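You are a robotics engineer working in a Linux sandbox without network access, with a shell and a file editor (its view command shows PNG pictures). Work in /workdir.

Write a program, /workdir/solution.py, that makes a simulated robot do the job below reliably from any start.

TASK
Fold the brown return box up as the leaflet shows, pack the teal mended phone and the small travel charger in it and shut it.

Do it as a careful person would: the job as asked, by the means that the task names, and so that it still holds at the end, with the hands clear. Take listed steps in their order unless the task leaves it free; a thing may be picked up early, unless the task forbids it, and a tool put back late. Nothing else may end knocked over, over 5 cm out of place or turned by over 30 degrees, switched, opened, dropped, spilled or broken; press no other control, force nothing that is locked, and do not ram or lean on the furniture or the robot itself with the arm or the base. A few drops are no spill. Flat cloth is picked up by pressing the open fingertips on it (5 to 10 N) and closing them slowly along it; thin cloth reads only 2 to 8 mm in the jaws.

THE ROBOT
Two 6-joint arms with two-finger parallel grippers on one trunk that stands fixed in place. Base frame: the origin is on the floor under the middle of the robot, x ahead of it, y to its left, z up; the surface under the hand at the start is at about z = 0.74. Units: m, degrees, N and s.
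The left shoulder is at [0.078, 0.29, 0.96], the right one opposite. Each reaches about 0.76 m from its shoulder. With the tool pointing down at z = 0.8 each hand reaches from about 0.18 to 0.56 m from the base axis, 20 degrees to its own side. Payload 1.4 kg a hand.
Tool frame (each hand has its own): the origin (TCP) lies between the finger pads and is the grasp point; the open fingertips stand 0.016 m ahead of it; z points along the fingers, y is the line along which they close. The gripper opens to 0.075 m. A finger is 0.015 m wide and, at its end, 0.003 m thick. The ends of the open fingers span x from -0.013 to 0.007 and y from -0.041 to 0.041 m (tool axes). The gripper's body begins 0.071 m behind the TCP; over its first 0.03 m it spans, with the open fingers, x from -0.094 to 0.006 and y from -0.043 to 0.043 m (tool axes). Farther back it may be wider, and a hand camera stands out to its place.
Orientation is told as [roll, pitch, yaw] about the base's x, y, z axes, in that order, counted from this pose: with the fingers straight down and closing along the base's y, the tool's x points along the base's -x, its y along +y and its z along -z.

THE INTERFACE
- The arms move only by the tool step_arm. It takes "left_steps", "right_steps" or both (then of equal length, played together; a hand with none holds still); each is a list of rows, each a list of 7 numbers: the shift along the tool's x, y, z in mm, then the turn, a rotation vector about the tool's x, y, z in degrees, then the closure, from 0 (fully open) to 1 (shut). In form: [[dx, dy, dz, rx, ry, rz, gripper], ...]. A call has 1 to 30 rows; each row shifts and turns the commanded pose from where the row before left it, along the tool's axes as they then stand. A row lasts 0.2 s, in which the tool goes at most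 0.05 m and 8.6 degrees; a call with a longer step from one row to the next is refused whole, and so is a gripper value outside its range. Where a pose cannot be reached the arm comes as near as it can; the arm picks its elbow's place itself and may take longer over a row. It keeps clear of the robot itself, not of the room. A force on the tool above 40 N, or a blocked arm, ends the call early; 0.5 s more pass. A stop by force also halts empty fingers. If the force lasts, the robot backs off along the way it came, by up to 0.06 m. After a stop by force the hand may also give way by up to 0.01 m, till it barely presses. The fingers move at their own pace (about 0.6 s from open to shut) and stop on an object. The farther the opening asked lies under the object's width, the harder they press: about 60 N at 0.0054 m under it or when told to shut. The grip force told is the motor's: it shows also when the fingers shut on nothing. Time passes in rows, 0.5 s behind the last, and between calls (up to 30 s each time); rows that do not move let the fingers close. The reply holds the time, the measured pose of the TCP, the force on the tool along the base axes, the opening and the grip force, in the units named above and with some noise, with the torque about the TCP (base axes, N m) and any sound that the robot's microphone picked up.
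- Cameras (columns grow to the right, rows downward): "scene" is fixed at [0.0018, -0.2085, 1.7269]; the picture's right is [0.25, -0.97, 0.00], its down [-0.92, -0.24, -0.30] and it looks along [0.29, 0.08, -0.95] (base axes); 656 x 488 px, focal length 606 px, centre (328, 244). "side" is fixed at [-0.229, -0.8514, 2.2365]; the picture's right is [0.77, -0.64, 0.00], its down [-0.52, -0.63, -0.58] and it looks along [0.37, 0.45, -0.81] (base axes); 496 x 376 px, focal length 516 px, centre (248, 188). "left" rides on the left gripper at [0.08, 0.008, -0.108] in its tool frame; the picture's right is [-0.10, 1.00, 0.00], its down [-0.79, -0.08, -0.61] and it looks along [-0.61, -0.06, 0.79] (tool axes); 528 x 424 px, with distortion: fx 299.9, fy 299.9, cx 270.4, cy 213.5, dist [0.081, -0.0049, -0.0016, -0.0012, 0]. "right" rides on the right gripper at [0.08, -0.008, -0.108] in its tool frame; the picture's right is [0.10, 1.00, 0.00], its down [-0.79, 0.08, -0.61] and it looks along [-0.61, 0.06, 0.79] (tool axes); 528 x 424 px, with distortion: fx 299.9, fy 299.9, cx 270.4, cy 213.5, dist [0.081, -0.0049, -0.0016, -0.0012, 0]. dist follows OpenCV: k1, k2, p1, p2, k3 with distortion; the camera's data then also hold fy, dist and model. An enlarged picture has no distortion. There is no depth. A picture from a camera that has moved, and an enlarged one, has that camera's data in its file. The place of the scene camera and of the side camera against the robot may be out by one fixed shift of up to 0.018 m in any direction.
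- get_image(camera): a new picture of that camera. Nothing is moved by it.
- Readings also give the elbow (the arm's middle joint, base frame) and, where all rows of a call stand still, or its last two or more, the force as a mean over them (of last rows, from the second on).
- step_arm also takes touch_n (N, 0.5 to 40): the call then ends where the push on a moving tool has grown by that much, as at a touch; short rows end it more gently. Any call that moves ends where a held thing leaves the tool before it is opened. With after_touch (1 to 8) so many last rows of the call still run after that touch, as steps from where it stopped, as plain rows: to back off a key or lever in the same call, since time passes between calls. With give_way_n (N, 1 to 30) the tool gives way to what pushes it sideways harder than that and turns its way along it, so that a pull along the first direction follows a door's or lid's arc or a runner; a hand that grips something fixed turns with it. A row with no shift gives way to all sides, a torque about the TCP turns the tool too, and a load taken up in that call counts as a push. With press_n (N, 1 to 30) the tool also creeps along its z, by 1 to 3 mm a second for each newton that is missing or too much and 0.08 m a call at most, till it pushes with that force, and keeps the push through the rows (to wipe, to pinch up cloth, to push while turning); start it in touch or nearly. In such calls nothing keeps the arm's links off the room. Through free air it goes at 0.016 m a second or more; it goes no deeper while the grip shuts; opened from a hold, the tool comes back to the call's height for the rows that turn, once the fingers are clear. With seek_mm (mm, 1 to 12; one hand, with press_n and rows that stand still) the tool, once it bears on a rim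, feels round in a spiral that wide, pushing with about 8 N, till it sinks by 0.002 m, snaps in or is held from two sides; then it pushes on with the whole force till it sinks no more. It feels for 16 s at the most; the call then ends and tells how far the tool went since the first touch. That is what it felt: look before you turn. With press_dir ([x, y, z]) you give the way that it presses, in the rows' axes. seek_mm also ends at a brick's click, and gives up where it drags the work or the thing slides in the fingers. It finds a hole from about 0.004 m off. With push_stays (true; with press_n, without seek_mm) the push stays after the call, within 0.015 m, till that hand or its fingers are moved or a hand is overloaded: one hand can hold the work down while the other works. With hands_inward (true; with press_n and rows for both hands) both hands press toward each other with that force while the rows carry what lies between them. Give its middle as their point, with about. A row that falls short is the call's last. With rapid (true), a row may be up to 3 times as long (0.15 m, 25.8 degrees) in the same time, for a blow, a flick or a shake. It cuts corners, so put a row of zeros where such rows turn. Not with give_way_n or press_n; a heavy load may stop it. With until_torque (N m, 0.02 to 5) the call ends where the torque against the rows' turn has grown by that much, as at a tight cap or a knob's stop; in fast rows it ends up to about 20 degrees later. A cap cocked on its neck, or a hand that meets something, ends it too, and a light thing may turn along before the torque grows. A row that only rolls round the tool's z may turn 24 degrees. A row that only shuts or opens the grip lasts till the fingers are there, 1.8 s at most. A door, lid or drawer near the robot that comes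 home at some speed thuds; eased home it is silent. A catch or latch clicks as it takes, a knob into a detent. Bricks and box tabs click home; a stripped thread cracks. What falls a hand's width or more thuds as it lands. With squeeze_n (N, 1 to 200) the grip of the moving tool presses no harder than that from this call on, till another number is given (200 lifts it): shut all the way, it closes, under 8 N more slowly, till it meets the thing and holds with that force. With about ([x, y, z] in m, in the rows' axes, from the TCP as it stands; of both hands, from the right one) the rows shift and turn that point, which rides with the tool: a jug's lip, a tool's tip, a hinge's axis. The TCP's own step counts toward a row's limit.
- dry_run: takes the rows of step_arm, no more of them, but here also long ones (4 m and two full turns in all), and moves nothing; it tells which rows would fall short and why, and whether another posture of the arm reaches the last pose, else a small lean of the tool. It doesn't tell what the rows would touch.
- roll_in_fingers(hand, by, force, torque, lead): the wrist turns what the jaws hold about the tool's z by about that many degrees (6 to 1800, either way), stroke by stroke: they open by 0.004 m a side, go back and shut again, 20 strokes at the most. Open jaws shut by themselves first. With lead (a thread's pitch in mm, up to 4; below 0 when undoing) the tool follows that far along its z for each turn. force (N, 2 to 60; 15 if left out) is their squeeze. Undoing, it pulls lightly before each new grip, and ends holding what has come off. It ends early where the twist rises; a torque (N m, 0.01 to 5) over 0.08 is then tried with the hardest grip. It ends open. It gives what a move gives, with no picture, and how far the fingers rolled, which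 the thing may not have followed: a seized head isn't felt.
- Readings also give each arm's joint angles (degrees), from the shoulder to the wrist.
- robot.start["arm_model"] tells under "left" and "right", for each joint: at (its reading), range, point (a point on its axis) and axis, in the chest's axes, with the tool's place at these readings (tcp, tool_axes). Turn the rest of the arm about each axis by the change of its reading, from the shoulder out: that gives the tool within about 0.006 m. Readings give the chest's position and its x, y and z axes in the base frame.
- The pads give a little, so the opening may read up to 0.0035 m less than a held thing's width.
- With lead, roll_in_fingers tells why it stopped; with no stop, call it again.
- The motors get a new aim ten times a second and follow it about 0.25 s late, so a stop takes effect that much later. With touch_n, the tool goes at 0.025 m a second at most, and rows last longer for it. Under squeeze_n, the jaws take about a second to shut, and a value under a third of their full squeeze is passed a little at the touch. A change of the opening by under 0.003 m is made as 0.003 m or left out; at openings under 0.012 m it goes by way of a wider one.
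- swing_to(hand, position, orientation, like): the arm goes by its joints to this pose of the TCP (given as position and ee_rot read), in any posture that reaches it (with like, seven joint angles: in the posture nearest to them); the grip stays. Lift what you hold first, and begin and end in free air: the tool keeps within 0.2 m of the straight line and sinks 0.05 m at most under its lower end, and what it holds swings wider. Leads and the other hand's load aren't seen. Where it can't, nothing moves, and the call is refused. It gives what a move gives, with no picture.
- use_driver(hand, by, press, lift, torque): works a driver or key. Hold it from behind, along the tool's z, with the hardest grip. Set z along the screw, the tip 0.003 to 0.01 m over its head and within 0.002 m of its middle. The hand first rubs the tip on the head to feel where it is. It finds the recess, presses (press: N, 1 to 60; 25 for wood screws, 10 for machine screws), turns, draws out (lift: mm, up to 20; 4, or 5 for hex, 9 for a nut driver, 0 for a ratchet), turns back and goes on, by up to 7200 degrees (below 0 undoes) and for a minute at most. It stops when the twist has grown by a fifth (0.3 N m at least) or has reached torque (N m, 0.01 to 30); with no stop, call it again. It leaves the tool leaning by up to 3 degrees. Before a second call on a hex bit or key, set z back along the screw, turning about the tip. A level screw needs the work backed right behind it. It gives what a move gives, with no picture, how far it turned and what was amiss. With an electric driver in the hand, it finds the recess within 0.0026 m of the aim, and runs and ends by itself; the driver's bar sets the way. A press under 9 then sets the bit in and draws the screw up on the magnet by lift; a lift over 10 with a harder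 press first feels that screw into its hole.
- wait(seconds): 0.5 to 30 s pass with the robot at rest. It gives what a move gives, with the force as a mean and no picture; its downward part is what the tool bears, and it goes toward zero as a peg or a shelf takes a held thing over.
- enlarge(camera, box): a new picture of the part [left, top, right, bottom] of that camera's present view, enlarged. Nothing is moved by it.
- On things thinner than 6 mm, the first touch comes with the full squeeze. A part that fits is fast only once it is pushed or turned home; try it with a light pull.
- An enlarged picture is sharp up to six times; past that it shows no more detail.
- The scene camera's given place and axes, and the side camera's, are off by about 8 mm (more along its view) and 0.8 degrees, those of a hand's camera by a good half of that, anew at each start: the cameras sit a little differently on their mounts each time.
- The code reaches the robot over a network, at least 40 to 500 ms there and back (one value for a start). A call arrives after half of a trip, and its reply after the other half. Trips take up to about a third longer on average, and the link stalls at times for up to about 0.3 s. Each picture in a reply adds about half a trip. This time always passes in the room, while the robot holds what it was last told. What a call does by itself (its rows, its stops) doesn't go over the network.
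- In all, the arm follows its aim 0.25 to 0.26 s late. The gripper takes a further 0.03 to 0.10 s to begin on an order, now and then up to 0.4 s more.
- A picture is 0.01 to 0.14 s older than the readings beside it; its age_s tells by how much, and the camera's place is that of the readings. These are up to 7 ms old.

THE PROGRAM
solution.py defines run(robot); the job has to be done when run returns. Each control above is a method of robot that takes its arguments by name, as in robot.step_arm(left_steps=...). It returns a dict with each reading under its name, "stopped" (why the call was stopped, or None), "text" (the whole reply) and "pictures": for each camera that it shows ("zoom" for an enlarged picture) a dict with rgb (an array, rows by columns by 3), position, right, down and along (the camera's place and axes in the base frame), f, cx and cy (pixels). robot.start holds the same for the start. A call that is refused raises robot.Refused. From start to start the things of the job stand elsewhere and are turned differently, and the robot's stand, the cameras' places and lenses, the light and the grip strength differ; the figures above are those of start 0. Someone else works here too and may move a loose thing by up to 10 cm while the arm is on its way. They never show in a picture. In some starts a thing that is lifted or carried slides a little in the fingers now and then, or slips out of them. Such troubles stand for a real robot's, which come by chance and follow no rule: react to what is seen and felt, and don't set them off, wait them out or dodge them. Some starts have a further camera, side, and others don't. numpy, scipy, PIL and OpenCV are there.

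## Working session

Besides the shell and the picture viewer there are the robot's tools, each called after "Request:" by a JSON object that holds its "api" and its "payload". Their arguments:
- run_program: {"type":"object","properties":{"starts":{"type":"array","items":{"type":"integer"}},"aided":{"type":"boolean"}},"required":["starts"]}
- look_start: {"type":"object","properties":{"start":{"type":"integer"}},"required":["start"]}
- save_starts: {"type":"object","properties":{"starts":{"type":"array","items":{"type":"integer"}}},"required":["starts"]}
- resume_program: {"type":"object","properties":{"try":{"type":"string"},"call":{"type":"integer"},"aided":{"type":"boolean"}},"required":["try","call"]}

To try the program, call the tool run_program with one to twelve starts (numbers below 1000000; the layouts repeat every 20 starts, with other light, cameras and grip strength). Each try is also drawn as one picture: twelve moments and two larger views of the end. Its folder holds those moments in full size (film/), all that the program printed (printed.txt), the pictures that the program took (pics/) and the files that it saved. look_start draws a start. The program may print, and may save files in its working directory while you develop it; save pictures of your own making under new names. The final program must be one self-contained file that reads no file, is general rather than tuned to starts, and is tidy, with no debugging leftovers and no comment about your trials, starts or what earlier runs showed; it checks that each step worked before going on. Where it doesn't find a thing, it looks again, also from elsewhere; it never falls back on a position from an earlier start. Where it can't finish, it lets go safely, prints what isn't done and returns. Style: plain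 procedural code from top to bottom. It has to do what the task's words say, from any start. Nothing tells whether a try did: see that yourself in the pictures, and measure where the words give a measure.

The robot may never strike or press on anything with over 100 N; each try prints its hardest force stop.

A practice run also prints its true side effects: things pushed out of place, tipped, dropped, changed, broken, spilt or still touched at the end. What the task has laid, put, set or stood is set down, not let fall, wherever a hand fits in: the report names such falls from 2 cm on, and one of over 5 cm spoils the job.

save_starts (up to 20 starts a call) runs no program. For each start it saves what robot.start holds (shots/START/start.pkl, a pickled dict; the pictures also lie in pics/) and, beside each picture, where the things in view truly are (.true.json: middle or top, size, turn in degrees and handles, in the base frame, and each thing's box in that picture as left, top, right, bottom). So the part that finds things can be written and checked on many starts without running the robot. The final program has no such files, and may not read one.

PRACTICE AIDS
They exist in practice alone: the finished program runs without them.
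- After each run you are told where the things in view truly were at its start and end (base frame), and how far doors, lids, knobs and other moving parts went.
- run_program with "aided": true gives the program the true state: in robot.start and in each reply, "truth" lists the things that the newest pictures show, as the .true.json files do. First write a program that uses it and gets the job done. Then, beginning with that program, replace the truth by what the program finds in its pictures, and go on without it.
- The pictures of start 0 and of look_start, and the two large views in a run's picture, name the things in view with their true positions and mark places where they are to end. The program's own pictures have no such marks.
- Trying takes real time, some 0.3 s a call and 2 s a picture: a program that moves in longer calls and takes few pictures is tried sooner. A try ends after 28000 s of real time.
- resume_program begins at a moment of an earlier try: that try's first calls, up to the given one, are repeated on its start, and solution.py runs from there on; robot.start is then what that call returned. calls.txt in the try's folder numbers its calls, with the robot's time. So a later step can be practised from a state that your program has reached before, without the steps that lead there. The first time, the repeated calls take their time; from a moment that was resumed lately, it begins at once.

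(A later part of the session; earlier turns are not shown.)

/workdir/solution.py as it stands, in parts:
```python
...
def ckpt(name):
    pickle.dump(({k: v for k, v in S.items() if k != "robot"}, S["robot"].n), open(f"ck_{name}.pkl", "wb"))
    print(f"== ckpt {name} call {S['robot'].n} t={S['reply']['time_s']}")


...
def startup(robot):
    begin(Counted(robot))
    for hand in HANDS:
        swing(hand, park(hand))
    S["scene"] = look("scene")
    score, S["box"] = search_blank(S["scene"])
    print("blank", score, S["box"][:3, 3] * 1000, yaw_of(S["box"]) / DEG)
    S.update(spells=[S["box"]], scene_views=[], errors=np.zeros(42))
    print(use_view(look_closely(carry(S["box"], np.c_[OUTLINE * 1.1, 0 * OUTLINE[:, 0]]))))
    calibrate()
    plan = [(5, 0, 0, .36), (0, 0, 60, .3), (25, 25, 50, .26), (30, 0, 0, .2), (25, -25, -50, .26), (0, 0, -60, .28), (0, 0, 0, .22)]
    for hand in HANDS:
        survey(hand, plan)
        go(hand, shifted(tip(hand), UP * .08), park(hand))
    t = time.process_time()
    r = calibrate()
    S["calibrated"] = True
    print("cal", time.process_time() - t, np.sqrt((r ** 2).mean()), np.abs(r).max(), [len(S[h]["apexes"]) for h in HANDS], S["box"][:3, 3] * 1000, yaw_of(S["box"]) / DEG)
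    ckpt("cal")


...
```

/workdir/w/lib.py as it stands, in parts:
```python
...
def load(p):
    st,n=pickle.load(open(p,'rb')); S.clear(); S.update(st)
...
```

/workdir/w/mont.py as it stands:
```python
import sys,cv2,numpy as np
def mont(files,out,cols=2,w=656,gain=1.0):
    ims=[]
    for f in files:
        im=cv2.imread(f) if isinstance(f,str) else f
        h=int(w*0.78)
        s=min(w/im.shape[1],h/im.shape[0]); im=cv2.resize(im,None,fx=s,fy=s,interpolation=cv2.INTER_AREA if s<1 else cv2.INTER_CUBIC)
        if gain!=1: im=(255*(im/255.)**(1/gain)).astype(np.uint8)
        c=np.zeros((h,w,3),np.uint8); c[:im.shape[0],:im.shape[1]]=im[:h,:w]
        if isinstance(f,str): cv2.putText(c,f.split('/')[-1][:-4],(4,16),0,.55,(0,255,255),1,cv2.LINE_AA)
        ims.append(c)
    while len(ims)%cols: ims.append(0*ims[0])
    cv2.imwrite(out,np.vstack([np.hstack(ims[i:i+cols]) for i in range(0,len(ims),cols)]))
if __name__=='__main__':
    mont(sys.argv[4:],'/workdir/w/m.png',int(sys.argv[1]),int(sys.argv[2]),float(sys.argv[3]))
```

```bash
cd /workdir && for r in 070 072 073; do echo "=== $r"; ls runs/${r}_start6 | head -30; python3 - <<EOF
import glob
f=glob.glob('runs/${r}_start6/**/solution.py', recursive=True)
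print(f)
if f:
    s=open(f[0]).read()
    print(s[s.index('ckpt("cal")')+12:])
EOF
done
```

```text
=== 070
calls.txt
ck_entered.pkl
ck_home.pkl
ck_upright.pkl
film
film.png
p_570_rocked.pkl
p_570_rocked.png
p_581_left_wing_peak.pkl
p_581_left_wing_peak.png
p_616_rocked.pkl
p_616_rocked.png
p_627_right_wing_peak.pkl
p_627_right_wing_peak.png
p_689_tr.pkl
p_689_tr.png
p_691_tr.pkl
p_691_tr.png
p_693_tr.pkl
p_693_tr.png
p_695_tr.pkl
p_695_tr.png
p_697_tr.pkl
p_697_tr.png
p_699_tr.pkl
p_699_tr.png
p_701_tr.pkl
p_701_tr.png
p_703_tr.pkl
p_703_tr.png
['runs/070_start6/solution.py']


def shut_test():
    S["aside"] = 30
    take_front()
    poses, pushes, grips = lid_way([(30, 3, 52, 46, 14, 0, 0), (42, 5, 52, 46, 14, 0, 0), (70, 8, 52, 40, 14, -1.3, 0.5), (86, 10, 50, 28, 18, -2, -1), (89, 18, 40, 28, 23, -1.5, -3.5)], (3, 7, 5, 4))
    come_to("left", drawn_back(poses[0], 0.03), closure(0.046), 0.16)
    track("left", poses, pushes, grips=grips, most=3)
    release_front()
    ckpt("upright")
    S["trace"] = "left"; S["watch"] = ["back wall", "lid"]
    poses, pushes, grips = lid_way([(89, 18, 40, 28, 23, -1.5, -3.5), (89, 45, 15, 28, 23, -0.5, -3.5), (86, 72, 8, 28, 26, 0.5, -3.5), (84, 84, 8, 28, 27, 1, -4)], (7, 8, 4))
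    track("left", poses, pushes, grips=grips, most=3)
    ckpt("entered")
    poses, pushes, grips = lid_way([(86, 85, 8, 28, 27, 0, -4), (90, 90, 16, 28, 27, -0.5, -5), (90, 90, 16, 28, 27, -1, -16)], (6, 6))
    track("left", poses[1:], pushes[1:], grips=grips[1:], most=3)
    T = tip("left")
    ease_off("left", [shifted(T, UP * z) for z in (0.001, 0.001, 0.002, 0.003)])
    for z in (0.008, 0.02, 0.05):
        go("left", shifted(T, UP * z), pace=0.005); trace("left", T)
    withdraw("left")
    cheat("shut")


def run(robot):
    restore(robot, "/workdir/runs/069_start6/ck_turned.pkl")
    crease_flat("left wing", "right", 0.008, 0.022, (0, 12, 24), 163)
    cheat("lwing")
    rock_back()
    cheat("lwing")
    crease_flat("right wing", "left", 0.008, 0.022, (0, 12, -12), 163)
    cheat("rwing")
    rock_back()
    cheat("rwing")
    bring_box(station(0, 0.355, 0.16), 0.015, 6)
    ckpt("home")
    shut_test()

=== 072
calls.txt
ck_entered.pkl
ck_pressed.pkl
film
film.png
p_689_tr.pkl
p_689_tr.png
p_691_tr.pkl
p_691_tr.png
p_693_tr.pkl
p_693_tr.png
p_695_tr.pkl
p_695_tr.png
p_697_tr.pkl
p_697_tr.png
p_699_tr.pkl
p_699_tr.png
p_701_tr.pkl
p_701_tr.png
p_703_tr.pkl
p_703_tr.png
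p_705_tr.pkl
p_705_tr.png
p_707_tr.pkl
p_707_tr.png
p_710_tr.pkl
p_710_tr.png
p_712_tr.pkl
p_712_tr.png
p_714_tr.pkl
['runs/072_start6/solution.py']


def run(robot):
    restore(robot, "/workdir/runs/070_start6/ck_upright.pkl")
    S["trace"] = "left"; S["watch"] = ["back wall", "lid"]
    poses, pushes, grips = lid_way([(89, 18, 40, 28, 23, -1.5, -3.5), (89, 45, 6, 29, 23, -0.5, -3.5), (87, 70, -17, 26, 23, 1, -3.5), (85, 84, -24, 23, 23, 1.5, -3.5)], (7, 8, 6))
    track("left", poses[1:], pushes[1:], grips=grips[1:], most=3)
    ckpt("entered")
    poses, pushes, grips = lid_way([(85, 84, -24, 23, 23, 1.5, -3.5), (87, 87, -8, 28, 23, 0, -5), (90, 90, 10, 30, 23, -1, -8), (90, 90, 10, 30, 23, -1, -16)], (3, 3, 3))
    track("left", poses[1:], pushes[1:], grips=grips[1:], most=3)
    ckpt("pressed")
    T = tip("left")
    ease_off("left", [shifted(T, UP * z) for z in (0.001, 0.001, 0.002, 0.003)])
    for z in (0.008, 0.02, 0.05):
        go("left", shifted(T, UP * z), pace=0.005); trace("left", T)
    withdraw("left")
    cheat("shut")

=== 073
calls.txt
ck_entered.pkl
ck_pressed.pkl
film
film.png
p_689_tr.pkl
p_689_tr.png
p_691_tr.pkl
p_691_tr.png
p_693_tr.pkl
p_693_tr.png
p_695_tr.pkl
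p_695_tr.png
p_697_tr.pkl
p_697_tr.png
p_699_tr.pkl
p_699_tr.png
p_701_tr.pkl
p_701_tr.png
p_703_tr.pkl
p_703_tr.png
p_705_tr.pkl
p_705_tr.png
p_707_tr.pkl
p_707_tr.png
p_710_tr.pkl
p_710_tr.png
p_712_tr.pkl
p_712_tr.png
p_714_tr.pkl
['runs/073_start6/solution.py']


def run(robot):
    restore(robot, "/workdir/runs/070_start6/ck_upright.pkl")
    S["trace"] = "left"; S["watch"] = ["back wall", "lid"]
    poses, pushes, grips = lid_way([(89, 18, 40, 28, 23, -1.5, -3.5), (89, 45, 6, 29, 23, -0.5, -3.5), (87, 70, -17, 26, 23, 1, -3.5), (85, 84, -24, 23, 23, 1.5, -3.5)], (7, 8, 6))
    track("left", poses[1:], pushes[1:], grips=grips[1:], most=3)
    ckpt("entered")
    poses, pushes, grips = lid_way([(85, 84, -24, 23, 23, 1.5, -3.5), (87, 87, -8, 28, 23, 0, -5), (90, 90, 10, 30, 23, -1, -8), (90, 90, 10, 30, 23, -1, -16)], (3, 3, 3))
    track("left", poses[1:], pushes[1:], grips=grips[1:], most=3)
    ckpt("pressed")
    T = tip("left")
    ease_off("left", [shifted(T, UP * z) for z in (0.001, 0.001, 0.002, 0.003)])
    for z in (0.008, 0.02, 0.05):
        go("left", shifted(T, UP * z), pace=0.005); trace("left", T)
    withdraw("left")
    cheat("shut")
    for i in range(4):
        p = look("scene"); S["robot"].enlarge(camera="scene", box=[60, 200, 260, 350])
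        print({short(k): v["now"] for k, v in truth().items() if "now" in v})
        S["robot"].wait(seconds=30)
```

```bash
cd /workdir && ls runs/073_start6/*.png runs/073_start6/film | head -40; ls shots/6 shots/6/pics 2>/dev/null | head; cat shots/6/pics/*scene*.true.json | head -120
```

```text
runs/073_start6/film.png
runs/073_start6/p_689_tr.png
runs/073_start6/p_691_tr.png
runs/073_start6/p_693_tr.png
runs/073_start6/p_695_tr.png
runs/073_start6/p_697_tr.png
runs/073_start6/p_699_tr.png
runs/073_start6/p_701_tr.png
runs/073_start6/p_703_tr.png
runs/073_start6/p_705_tr.png
runs/073_start6/p_707_tr.png
runs/073_start6/p_710_tr.png
runs/073_start6/p_712_tr.png
runs/073_start6/p_714_tr.png
runs/073_start6/p_shut.png

runs/073_start6/film:
00_983s.png
01_983s.png
02_1013s.png
03_1013s.png
04_1044s.png
05_1044s.png
06_1075s.png
07_1075s.png
08_1106s.png
09_1106s.png
10_1137s.png
11_1137s.png
shots/6:
pics
start.pkl

shots/6/pics:
000_left.json
000_left.png
000_left.true.json
000_right.json
000_right.png
{"time_s": 0.0, "things": [{"name": "brown return box", "centre": [0.405, 0.143, 0.747], "size": [0.163, 0.123, 0.003], "yaw": -92.0, "tilt": 0, "foot_top_z": [0.746, 0.749], "box": [221, 213, 299, 273]}, {"name": "teal mended phone", "centre": [0.484, -0.181, 0.754], "size": [0.112, 0.046, 0.017], "yaw": -107.0, "tilt": 0, "foot_top_z": [0.746, 0.763], "box": [372, 176, 424, 204]}, {"name": "brown return box inside", "top": [0.407, 0.143, 0.749], "size": [0.136, 0.086], "yaw": -92.0}, {"name": "small travel charger", "centre": [0.29, -0.237, 0.757], "size": [0.062, 0.032, 0.023], "yaw": 96.0, "tilt": 0, "foot_top_z": [0.746, 0.769], "box": [425, 258, 457, 278]}, {"name": "brown return box left front ear", "centre": [0.327, 0.247, 0.747], "handles": [[0.308, 0.24, 0.747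]], "moves": "turns", "axis": [0.04, 1.0, 0.0], "pivot": [0.351, 0.247, 0.747], "now": -0.0, "shut_open": [90.0, 0.0], "box": [206, 271, 222, 295]}, {"name": "brown return box left side", "centre": [0.409, 0.244, 0.747], "moves": "turns", "axis": [1.0, -0.04, 0.0], "pivot": [0.408, 0.225, 0.747], "now": -0.0, "shut_open": [90.0, 0.0], "box": [203, 220, 223, 273]}, {"name": "brown return box inner wall", "centre": [0.278, 0.148, 0.747], "handles": [[0.267, 0.149, 0.747]], "moves": "turns", "axis": [0.04, 1.0, 0.0], "pivot": [0.298, 0.147, 0.747], "now": 0.0, "shut_open": [90.0, 0.0], "box": [225, 286, 299, 311]}, {"name": "brown return box left back ear", "centre": [0.489, 0.241, 0.747], "handles": [[0.505, 0.232, 0.747]], "moves": "turns", "axis": [-0.04, -1.0, 0.0], "pivot": [0.467, 0.242, 0.747], "now": 0.0, "shut_open": [90.0, 0.0], "box": [204, 201, 220, 222]}, {"name": "brown return box wall top", "centre": [0.301, 0.147, 0.747], "moves": "turns", "axis": [0.04, 1.0, 0.0], "pivot": [0.304, 0.147, 0.747], "now": 0.0, "shut_open": [90.0, 0.0], "box": [225, 283, 299, 293]}, {"name": "brown return box front wall", "centre": [0.324, 0.146, 0.747], "moves": "turns", "axis": [0.04, 1.0, 0.0], "pivot": [0.343, 0.146, 0.747], "now": -0.0, "shut_open": [90.0, 0.0], "box": [222, 266, 300, 291]}]}
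```

View /workdir/runs/073_start6/p_shut.png

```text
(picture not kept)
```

```bash
cd /workdir && cat runs/073_start6/printed.txt; echo; cat runs/074_start6/printed.txt; python3 - <<'EOF'
import pickle
p,t,s=pickle.load(open('runs/073_start6/p_shut.pkl','rb'))
for k,v in t.items(): print(k, {a:b for a,b in v.items() if a not in ('box','name')})
EOF
```

```text
w27 [ 19.7   4.4 122.2] [-0.3 -3.  -4.1] F [-1.8  0.9  2.1] flap 96, lid 29, Rwing 84, Lwing 85, back 91
w27 [ 19.1 -10.6 109.4] [-0.9 -1.2 -3.3] F [-2.   2.2  0.4] flap 98, lid 39, Rwing 84, Lwing 85, back 91
w27 [ 19.1 -20.   99.5] [-0.9  0.2 -0. ] F [-1.6  1.4  1.4] flap 97, lid 47, Rwing 84, Lwing 85, back 91
w27 [ 19.1 -27.2  86.5] [-0.9  0.   0. ] F [-2.8  1.5  0.8] flap 98, lid 56, Rwing 86, Lwing 86, back 91
w24 [ 18.7 -30.6  72.3] [-1.3  1.7 -0.3] F [-3.2  2.6  0.7] flap 108, lid 67, Rwing 86, Lwing 86, back 90
w24 [ 20.6 -34.9  58.7] [ 0.6 -0.7 -4.4] F [-4.6  2.4  1.4] flap 105, lid 74, Rwing 87, Lwing 87, back 91
w24 [ 37.4 -42.3  44.3] [17.4 -7.3 -9.1] F [-4.1  3.5  2.8] flap 95, lid 83, Rwing 87, Lwing 87, back 91
== ckpt entered call 701 t=997.0
w27 [ 16.9 -25.2  40.2] [-3.1 15.8 -8.1] F [ 1.4 -0.3  2.9] flap 89, lid 90, Rwing 87, Lwing 87, back 87
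w30 [ 15.1 -31.3  35.7] [-4.9 13.4 -7.7] F [ 1.3 -0.1  3.9] flap 85, lid 95, Rwing 87, back 89, Lwing 87
w30 [ 15.1 -31.5  35.6] [-4.9 13.1 -7.8] F [ 1.6  1.1 10.6] flap 85, lid 95, Rwing 87, back 89, Lwing 87
== ckpt pressed call 707 t=1001.4
w30 [ 13.7 -29.9  39.7] [-1.4  1.6  4.1] F [-0.5  0.7 -0.4] flap 85, lid 94, Rwing 87, back 87, Lwing 87
w30 [ 14.9 -30.2  52.2] [-0.2  1.3 16.6] F [-0.3 -0.6 -1.9] flap 86, lid 94, Rwing 87, back 87, Lwing 87
w30 [ 14.4 -30.9  82.3] [-0.7  0.6 46.6] F [-0.4  0.1 -0.4] lid 94, flap 86, Rwing 87, back 87, Lwing 87
shut box [0.348, 0.064, 0.747] 4.0 tilt 0 | back 87, Rback ear 89 
{'back': 86.8, 'right back ear': 89.2}
{'back': 86.8, 'right back ear': 89.2}
{'back': 86.8, 'right back ear': 89.2}
{'back': 86.8, 'right back ear': 89.2}

in {'flap': 95.0, 'lid': 83.3, 'left wing': 86.9, 'back': 90.6, 'right wing': 86.9}
eased {'flap': 94.9, 'lid': 83.5, 'left wing': 86.9, 'back': 90.6}
0.008 {'flap': 94.9, 'lid': 83.6, 'right wing': 86.9, 'left wing': 86.9, 'back': 90.6}
0.015 {'flap': 93.2, 'lid': 84.8, 'right wing': 86.9, 'left wing': 86.9, 'back': 89.2}
0.03 {'right wing': 84.5, 'back': 50.4, 'lid': 47.7, 'flap': 84.3, 'left wing': 85.4}
x box [0.371, 0.051, 0.747] 6.0 tilt 0 | top 90, front 89, inner 89, Rside 89, Rback ear 89, Rwing 84, Lside 89, back 50, lid 48, flap 84, Lwing 85 
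at 52 F [1.2, -1.5, -0.8] {'lid': 46.6, 'back': 47.8, 'flap': 84.1, 'right wing': 84.5, 'left wing': 85.4}
    off {'lid': 46.6, 'flap': 84.1, 'back': 47.8, 'left wing': 85.4, 'right wing': 84.5}
at 48 F [1.0, -0.9, -0.8] {'lid': 46.6, 'back': 47.8, 'flap': 84.1, 'right wing': 84.5, 'left wing': 85.4}
    off {'lid': 46.6, 'flap': 84.1, 'back': 47.8, 'left wing': 85.4, 'right wing': 84.5}
at 45 F [0.9, -0.2, -1.1] {'back': 47.8, 'lid': 46.6, 'flap': 84.1, 'right wing': 84.5, 'left wing': 85.4}
    off {'lid': 46.6, 'flap': 84.1, 'back': 47.8, 'left wing': 85.4, 'right wing': 84.5}
at 42 F [-0.9, 0.1, -1.7] {'back': 47.8, 'lid': 46.6, 'flap': 84.1, 'left wing': 85.4, 'right wing': 84.5}
    off {'lid': 46.6, 'flap': 84.1, 'back': 47.8, 'left wing': 85.4, 'right wing': 84.5}
at 39 F [0.2, -0.2, -1.6] {'back': 47.8, 'lid': 46.6, 'flap': 84.1, 'right wing': 84.5, 'left wing': 85.4}
    off {'lid': 46.6, 'flap': 84.1, 'back': 47.8, 'right wing': 84.5, 'left wing': 85.4}
at 36 F [-1.0, 1.3, 0.3] {'back': 47.8, 'lid': 46.6, 'flap': 84.1, 'right wing': 84.5, 'left wing': 85.4}
    off {'lid': 46.6, 'flap': 84.1, 'back': 47.8, 'left wing': 85.4, 'right wing': 84.5}
box {'centre': [0.348, 0.064, 0.747], 'size': [0.163, 0.123, 0.003], 'yaw': 4.0, 'tilt': 0, 'foot_top_z': [0.746, 0.749]}
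teal mended phone {'centre': [0.484, -0.181, 0.754], 'size': [0.112, 0.046, 0.017], 'yaw': -107.0, 'tilt': 0, 'foot_top_z': [0.746, 0.763]}
inside {'top': [0.348, 0.066, 0.749], 'size': [0.136, 0.086], 'yaw': 4.0}
small travel charger {'centre': [0.29, -0.237, 0.757], 'size': [0.062, 0.032, 0.023], 'yaw': 96.0, 'tilt': 0, 'foot_top_z': [0.746, 0.769]}
back wall {'centre': [0.344, 0.126, 0.767], 'moves': 'turns', 'axis': [1.0, 0.07, 0.0], 'pivot': [0.344, 0.125, 0.747], 'now': 86.8, 'shut_open': [90.0, 0.0]}
right back ear {'centre': [0.403, 0.126, 0.767], 'handles': [[0.387, 0.126, 0.763]], 'moves': 'turns', 'axis': [0.01, 0.0, 1.0], 'pivot': [0.425, 0.128, 0.768], 'now': 89.2, 'shut_open': [90.0, 0.0]}
```

```bash
cd /workdir && cat w/lib.py; python3 - <<'EOF'
import pickle, json, numpy as np
L=pickle.load(open('w/lay.pkl','rb'))
print(type(L), L[0] if not isinstance(L,dict) else list(L.items())[0])
for s in range(20):
    import glob
    th={}
    for f in glob.glob(f'shots/{s}/pics/*.true.json'):
        for t in json.load(open(f))['things']: th[t['name']]=t
    o=''
    for k in ('brown return box','teal mended phone','small travel charger'):
        t=th.get(k)
        o+=f"  {k.split()[-1]} {t['centre'][:2]} {t['yaw']} {t['size'] if k!='brown return box' else ''}" if t else f"  {k} none"
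    print(s,o,[k for k in th if 'box' not in k and 'phone' not in k and 'charger' not in k])
EOF
```

```text
import pickle,sys,numpy as np
for f in ("a_core","b_see","c_box","d_move","f_fold","g_lid"): exec(open(f'/workdir/src/{f}.py').read())
np.set_printoptions(suppress=True, precision=1, linewidth=200)
def load(p):
    st,n=pickle.load(open(p,'rb')); S.clear(); S.update(st)
def seg(a,b,n=4): return np.array(a)+np.linspace(0,1,n)[:,None]*(np.array(b)-a)
NAMES=np.repeat(['fing','bar','body','cam','motor','link','fore'],4)
def balls(hand,q):
    sh,el,pi,wr,T=links(hand,q); T=T@TIP; A=rz(q[0])@ry(q[1]+q[2]+q[3])
    loc=np.vstack([seg([0,0,0.],[-.044,0,-.08]),seg([-.044,-.053,-.111],[-.044,.053,-.111]),seg([-.044,0,-.11],[-.044,0,-.18]),seg([0.,0,-.125],[.064,0,-.125])])
    return np.vstack([carry(T,loc),seg(wr,wr-A[:,0]*.082),seg(wr,pi),seg(pi,el)]),np.r_[np.linspace(.033,.059,4),np.repeat([.028,.03,.022,.029,.046,.04],4)]
def gap(ql,qr):
    a,r=balls('left',ql); b,s=balls('right',qr)
    d=np.linalg.norm(a[:,None]-b[None],axis=2)-r[:,None]-s[None]
    i,j=np.unravel_index(d.argmin(),d.shape)
    return round(d.min()*1000),f"{NAMES[i]}-{NAMES[j]}"
def cmd(hand,T,f=(0,0,0)):
    q=joints_for(hand,T); return q+give(hand,q,np.array(f,float))
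<class 'dict'> (0, {'brown return box': {'name': 'brown return box', 'centre': [0.461, 0.104, 0.747], 'size': [0.163, 0.123, 0.003], 'yaw': 41.0, 'tilt': 0, 'foot_top_z': [0.746, 0.749], 'box': [158, 139, 316, 269]}, 'teal mended phone': {'name': 'teal mended phone', 'centre': [0.468, -0.189, 0.754], 'size': [0.112, 0.046, 0.017], 'yaw': 89.0, 'tilt': 0, 'foot_top_z': [0.746, 0.763], 'box': [-2, 220, 65, 260]}, 'brown return box inside': {'name': 'brown return box inside', 'top': [0.46, 0.105, 0.749], 'size': [0.136, 0.086], 'yaw': 41.0}, 'small travel charger': {'name': 'small travel charger', 'centre': [0.251, -0.179, 0.757], 'size': [0.062, 0.032, 0.023], 'yaw': -36.0, 'tilt': 0, 'foot_top_z': [0.746, 0.769]}, 'brown return box left lid wing': {'name': 'brown return box left lid wing', 'centre': [0.287, 0.165, 0.747], 'handles': [[0.275, 0.166, 0.747]], 'moves': 'turns', 'axis': [-0.65, 0.76, 0.0], 'pivot': [0.3, 0.172, 0.747], 'now': 0.0, 'shut_open': [90.0, 0.0], 'box': [246, 15, 326, 114]}, 'brown return box left back ear': {'name': 'brown return box left back ear', 'centre': [0.332, 0.099, 0.747], 'handles': [[0.327, 0.116, 0.747]], 'moves': 'turns', 'axis': [0.76, 0.65, 0.0], 'pivot': [0.346, 0.081, 0.747], 'now': 0.0, 'shut_open': [90.0, 0.0], 'box': [191, 92, 245, 141]}, 'brown return box lid': {'name': 'brown return box lid', 'centre': [0.358, 0.223, 0.747], 'moves': 'turns', 'axis': [0.76, 0.65, 0.0], 'pivot': [0.395, 0.18, 0.747], 'now': -0.0, 'shut_open': [90.0, 0.0], 'box': [248, 23, 420, 201]}, 'brown return box back wall': {'name': 'brown return box back wall', 'centre': [0.408, 0.165, 0.747], 'moves': 'turns', 'axis': [0.76, 0.65, 0.0], 'pivot': [0.42, 0.15, 0.747], 'now': -0.0, 'shut_open': [90.0, 0.0], 'box': [221, 114, 339, 221]}, 'brown return box lid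 flap': {'name': 'brown return box lid flap', 'centre': [0.311, 0.277, 0.747], 'handles': [[0.306, 0.283, 0.747]], 'moves': 'turns', 'axis': [0.76, 0.65, 0.0], 'pivot': [0.321, 0.265, 0.747], 'now': -0.0, 'shut_open': [90.0, 0.0], 'box': [334, 9, 439, 138]}, 'brown return box left side': {'name': 'brown return box left side', 'centre': [0.384, 0.037, 0.747], 'moves': 'turns', 'axis': [-0.65, 0.76, 0.0], 'pivot': [0.399, 0.05, 0.747], 'now': -0.0, 'shut_open': [90.0, 0.0], 'box': [131, 116, 220, 206]}, 'brown return box right lid wing': {'name': 'brown return box right lid wing', 'centre': [0.425, 0.284, 0.747], 'handles': [[0.426, 0.296, 0.747]], 'moves': 'turns', 'axis': [0.65, -0.76, 0.0], 'pivot': [0.416, 0.273, 0.747], 'now': 0.0, 'shut_open': [90.0, 0.0], 'box': [340, 145, 415, 201]}, 'brown return box right back ear': {'name': 'brown return box right back ear', 'centre': [0.484, 0.23, 0.747], 'handles': [[0.471, 0.24, 0.747]], 'moves': 'turns', 'axis': [0.76, 0.65, 0.0], 'pivot': [0.5, 0.214, 0.747], 'now': 0.0, 'shut_open': [90.0, 0.0], 'box': [315, 202, 348, 236]}, 'brown return box left front ear': {'name': 'brown return box left front ear', 'centre': [0.438, -0.025, 0.747], 'handles': [[0.456, -0.033, 0.747]], 'moves': 'turns', 'axis': [-0.76, -0.65, 0.0], 'pivot': [0.422, -0.007, 0.747], 'now': -0.0, 'shut_open': [90.0, 0.0], 'box': [118, 188, 158, 227]}, 'brown return box right side': {'name': 'brown return box right side', 'centre': [0.537, 0.17, 0.747], 'moves': 'turns', 'axis': [0.65, -0.76, 0.0], 'pivot': [0.522, 0.157, 0.747], 'now': 0.0, 'shut_open': [90.0, 0.0], 'box': [255, 222, 332, 280]}, 'brown return box front wall': {'name': 'brown return box front wall', 'centre': [0.514, 0.042, 0.747], 'moves': 'turns', 'axis': [-0.76, -0.65, 0.0], 'pivot': [0.501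, 0.057, 0.747], 'now': -0.0, 'shut_open': [90.0, 0.0], 'box': [140, 206, 253, 283]}, 'brown return box wall top': {'name': 'brown return box wall top', 'centre': [0.529, 0.025, 0.747], 'moves': 'turns', 'axis': [-0.76, -0.65, 0.0], 'pivot': [0.526, 0.027, 0.747], 'now': 0.0, 'shut_open': [90.0, 0.0], 'box': [196, 257, 234, 283]}})
0   box [0.461, 0.104] 41.0   phone [0.468, -0.189] 89.0 [0.112, 0.046, 0.017]  charger [0.251, -0.179] -36.0 [0.062, 0.032, 0.023] []
1   box [0.468, 0.18] -55.0   phone [0.472, -0.236] 148.0 [0.112, 0.046, 0.017]  charger [0.416, -0.12] -45.0 [0.062, 0.032, 0.023] []
2   box [0.51, 0.247] 135.0   phone [0.472, -0.142] -161.0 [0.112, 0.046, 0.017]  charger [0.411, -0.047] -152.0 [0.062, 0.032, 0.023] []
3   box [0.36, 0.168] -36.0   phone [0.382, -0.218] -21.0 [0.112, 0.046, 0.017]  charger [0.431, -0.121] 101.0 [0.062, 0.032, 0.023] ['black work board', 'leaflet']
4   box [0.497, 0.166] 90.0   phone [0.49, -0.159] -164.0 [0.112, 0.046, 0.017]  charger [0.297, -0.114] -117.0 [0.062, 0.032, 0.023] []
5   box [0.481, 0.249] 134.0   phone [0.525, -0.035] 40.0 [0.112, 0.046, 0.017]  charger [0.305, -0.094] -83.0 [0.062, 0.032, 0.023] []
6   box [0.405, 0.143] -92.0   phone [0.484, -0.181] -107.0 [0.112, 0.046, 0.017]  charger [0.29, -0.237] 96.0 [0.062, 0.032, 0.023] []
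7   box [0.507, 0.18] 7.0   phone [0.541, -0.162] 64.0 [0.112, 0.046, 0.017]  charger [0.411, -0.083] 56.0 [0.062, 0.032, 0.023] []
8   box [0.536, 0.14] 144.0   phone [0.603, -0.223] 87.0 [0.112, 0.046, 0.017]  charger [0.392, -0.221] -114.0 [0.062, 0.032, 0.023] []
9   box [0.395, 0.147] -123.0   phone [0.455, -0.27] 83.0 [0.112, 0.046, 0.017]  charger [0.359, -0.231] 32.0 [0.062, 0.032, 0.023] []
10   box [0.372, 0.291] -90.0   phone [0.463, -0.084] -86.0 [0.112, 0.046, 0.017]  charger [0.351, -0.008] 76.0 [0.062, 0.032, 0.023] ['black work board']
11   box [0.503, 0.169] -93.0   phone [0.51, -0.158] 116.0 [0.112, 0.046, 0.017]  charger [0.405, -0.106] 83.0 [0.062, 0.032, 0.023] []
12   box [0.494, 0.263] -73.0   phone [0.45, -0.063] -55.0 [0.112, 0.046, 0.017]  charger [0.311, -0.119] -175.0 [0.062, 0.032, 0.023] []
13   box [0.463, 0.085] 119.0   phone [0.235, -0.242] -90.0 [0.112, 0.046, 0.017]  charger [0.317, -0.254] -95.0 [0.062, 0.032, 0.023] ['black work board', 'leaflet']
14   box [0.516, 0.102] 113.0   phone [0.485, -0.292] -117.0 [0.112, 0.046, 0.017]  charger [0.33, -0.169] 27.0 [0.062, 0.032, 0.023] []
15   box [0.448, 0.102] -93.0   phone [0.437, -0.17] 100.0 [0.112, 0.046, 0.017]  charger [0.356, -0.198] -155.0 [0.062, 0.032, 0.023] ['black work board', 'leaflet']
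16   box [0.427, 0.083] -48.0   phone [0.303, -0.234] 26.0 [0.112, 0.046, 0.017]  charger [0.311, -0.324] 176.0 [0.062, 0.032, 0.023] ['black work board', 'leaflet']
17   box [0.465, 0.187] -169.0   phone [0.519, -0.172] 147.0 [0.112, 0.046, 0.017]  charger [0.391, -0.178] 164.0 [0.062, 0.032, 0.023] []
18   box [0.426, 0.084] -26.0   phone [0.462, -0.308] -12.0 [0.112, 0.046, 0.017]  charger [0.44, -0.213] -26.0 [0.062, 0.032, 0.023] ['black work board']
19   box [0.487, 0.169] -20.0   phone [0.529, -0.157] 62.0 [0.112, 0.046, 0.017]  charger [0.493, -0.052] 148.0 [0.062, 0.032, 0.023] []
```

```bash
cd /workdir && python3 w/mont.py 4 480 1.0 $(for s in 0 1 2 3 4 5 7 8 10 12 13 16; do echo shots/$s/pics/000_scene.png; done)
```

```text
(no output)
```

View /workdir/w/m.png

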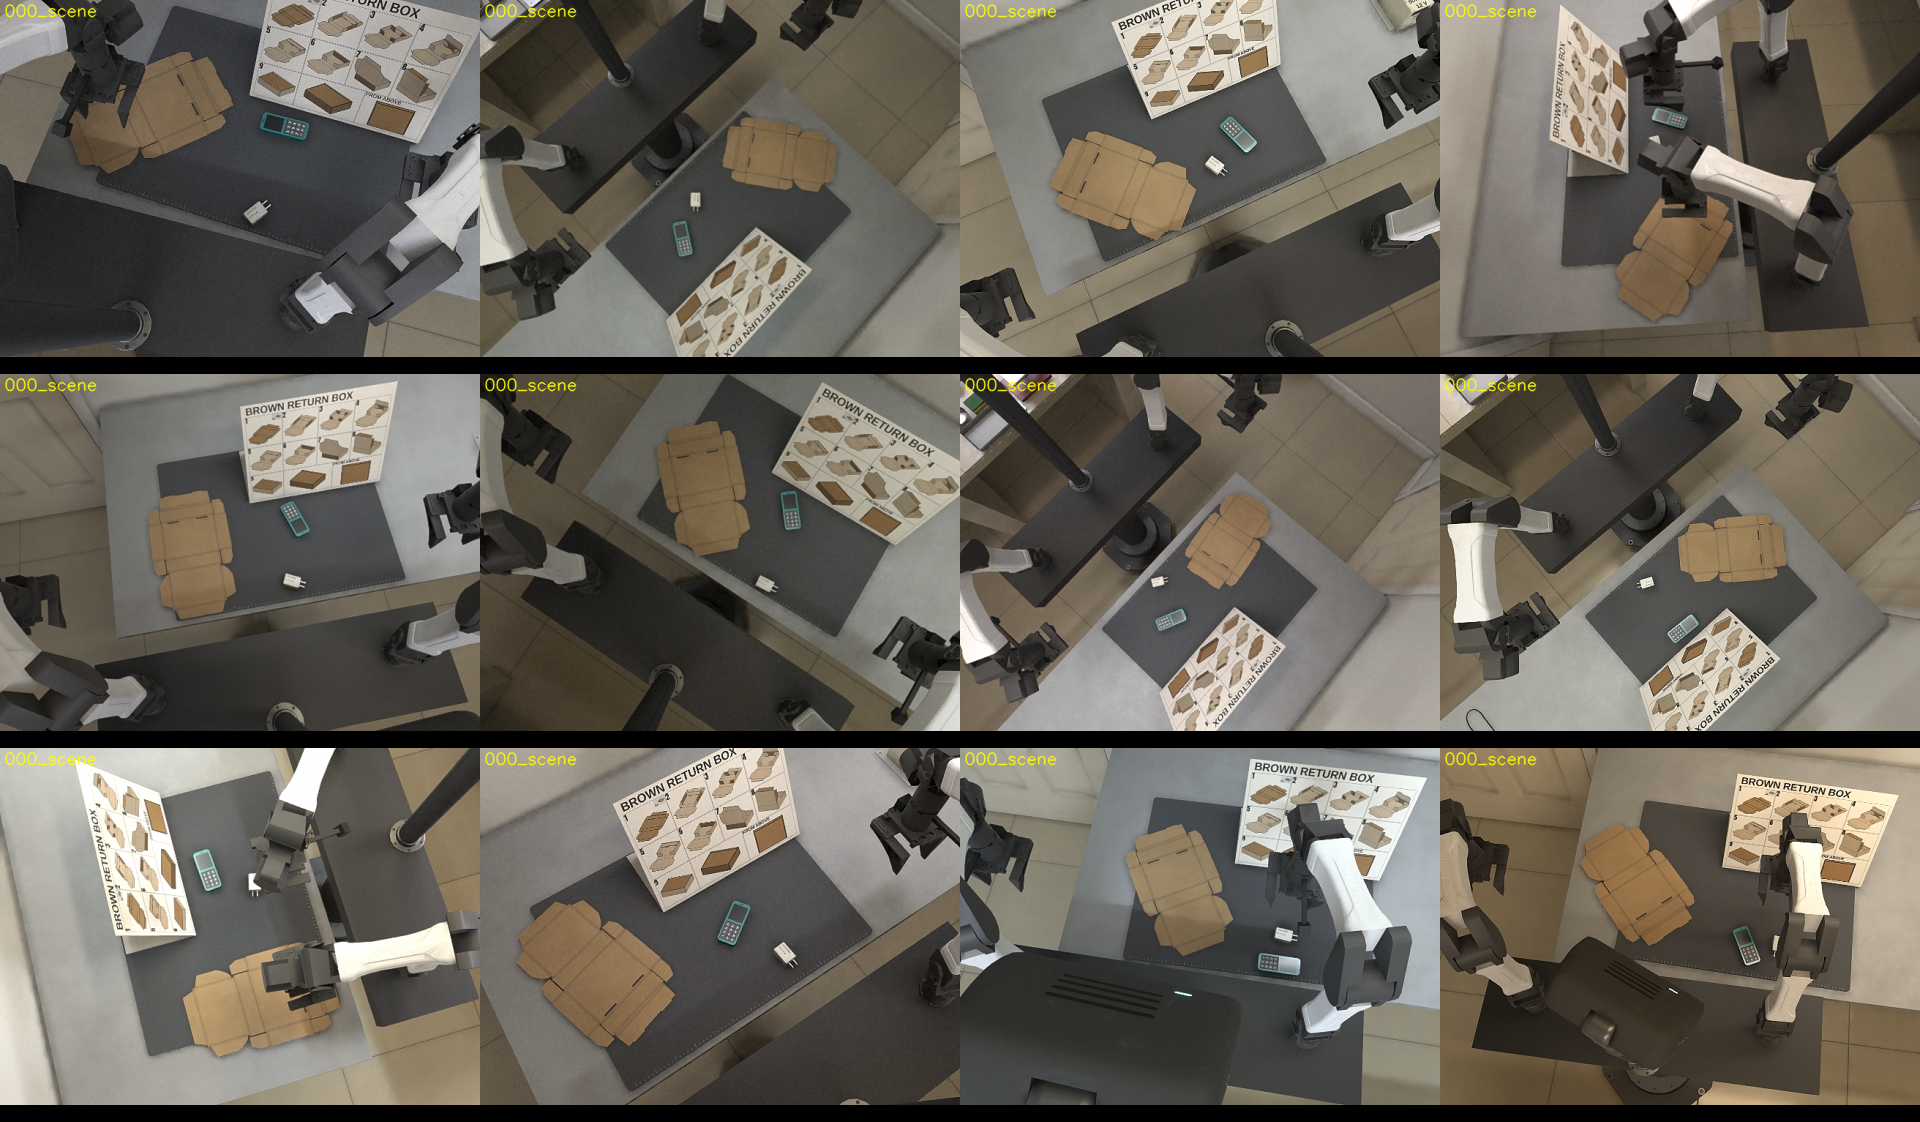

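```bash
cd /workdir && python3 - <<'EOF'
import pickle,glob
rows=[]
for f in sorted(glob.glob('runs/*/p_*.pkl')):
    p,t,s=pickle.load(open(f,'rb'))[:3] if len(pickle.load(open(f,'rb')))>=3 else (None,None,None)
    if p is None or p.get('hand'): continue
    if 'gauge' in s: rows.append(f)
print(len(rows)); print(' '.join(r[5:] for r in rows))
EOF
```

```text
51
025_start6/p_dragged.pkl 025_start6/p_side1.pkl 025_start6/p_side2.pkl 025_start6/p_start.pkl 026_start6/p_side2.pkl 026_start6/p_slid.pkl 027_start6/p_slid.pkl 028_start6/p_side2.pkl 029_start6/p_ears.pkl 029_start6/p_slid.pkl 030_start6/p_rolled.pkl 031_start6/p_front.pkl 031_start6/p_front2.pkl 034_start6/p_front.pkl 034_start6/p_front2.pkl 038_start6/p_front.pkl 038_start6/p_front2.pkl 041_start6/p_pushed.pkl 046_start6/p_sq.pkl 049_start6/p_front.pkl 049_start6/p_front2.pkl 051_start6/p_pressed.pkl 054_start6/p_flap.pkl 054_start6/p_locked.pkl 054_start6/p_moved.pkl 057_start6/p_back.pkl 058_start6/p_back.pkl 058_start6/p_rwing.pkl 060_start6/p_diag.pkl 062_start6/p_diag.pkl 064_start6/p_flap.pkl 066_start6/p_lwing.pkl 066_start6/p_rwing.pkl 066_start6/p_slid.pkl 067_start6/p_slid.pkl 068_start6/p_closed.pkl 068_start6/p_shut.pkl 068_start6/p_shut2.pkl 069_start6/p_back.pkl 069_start6/p_flap.pkl 069_start6/p_lwing.pkl 069_start6/p_rwing.pkl 069_start6/p_slid.pkl 070_start6/p_lwing.pkl 070_start6/p_rwing.pkl 070_start6/p_shut.pkl 070_start6/p_slid.pkl 071_start6/p_shut.pkl 072_start6/p_shut.pkl 073_start6/p_shut.pkl 074_start6/p_x.pkl
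```

```bash
cd /workdir/runs && python3 ../w/mont.py 3 656 1.0 025_start6/p_side2.png 029_start6/p_ears.png 054_start6/p_locked.png 069_start6/p_flap.png 070_start6/p_rwing.png 070_start6/p_slid.png
```

```text
(no output)
```

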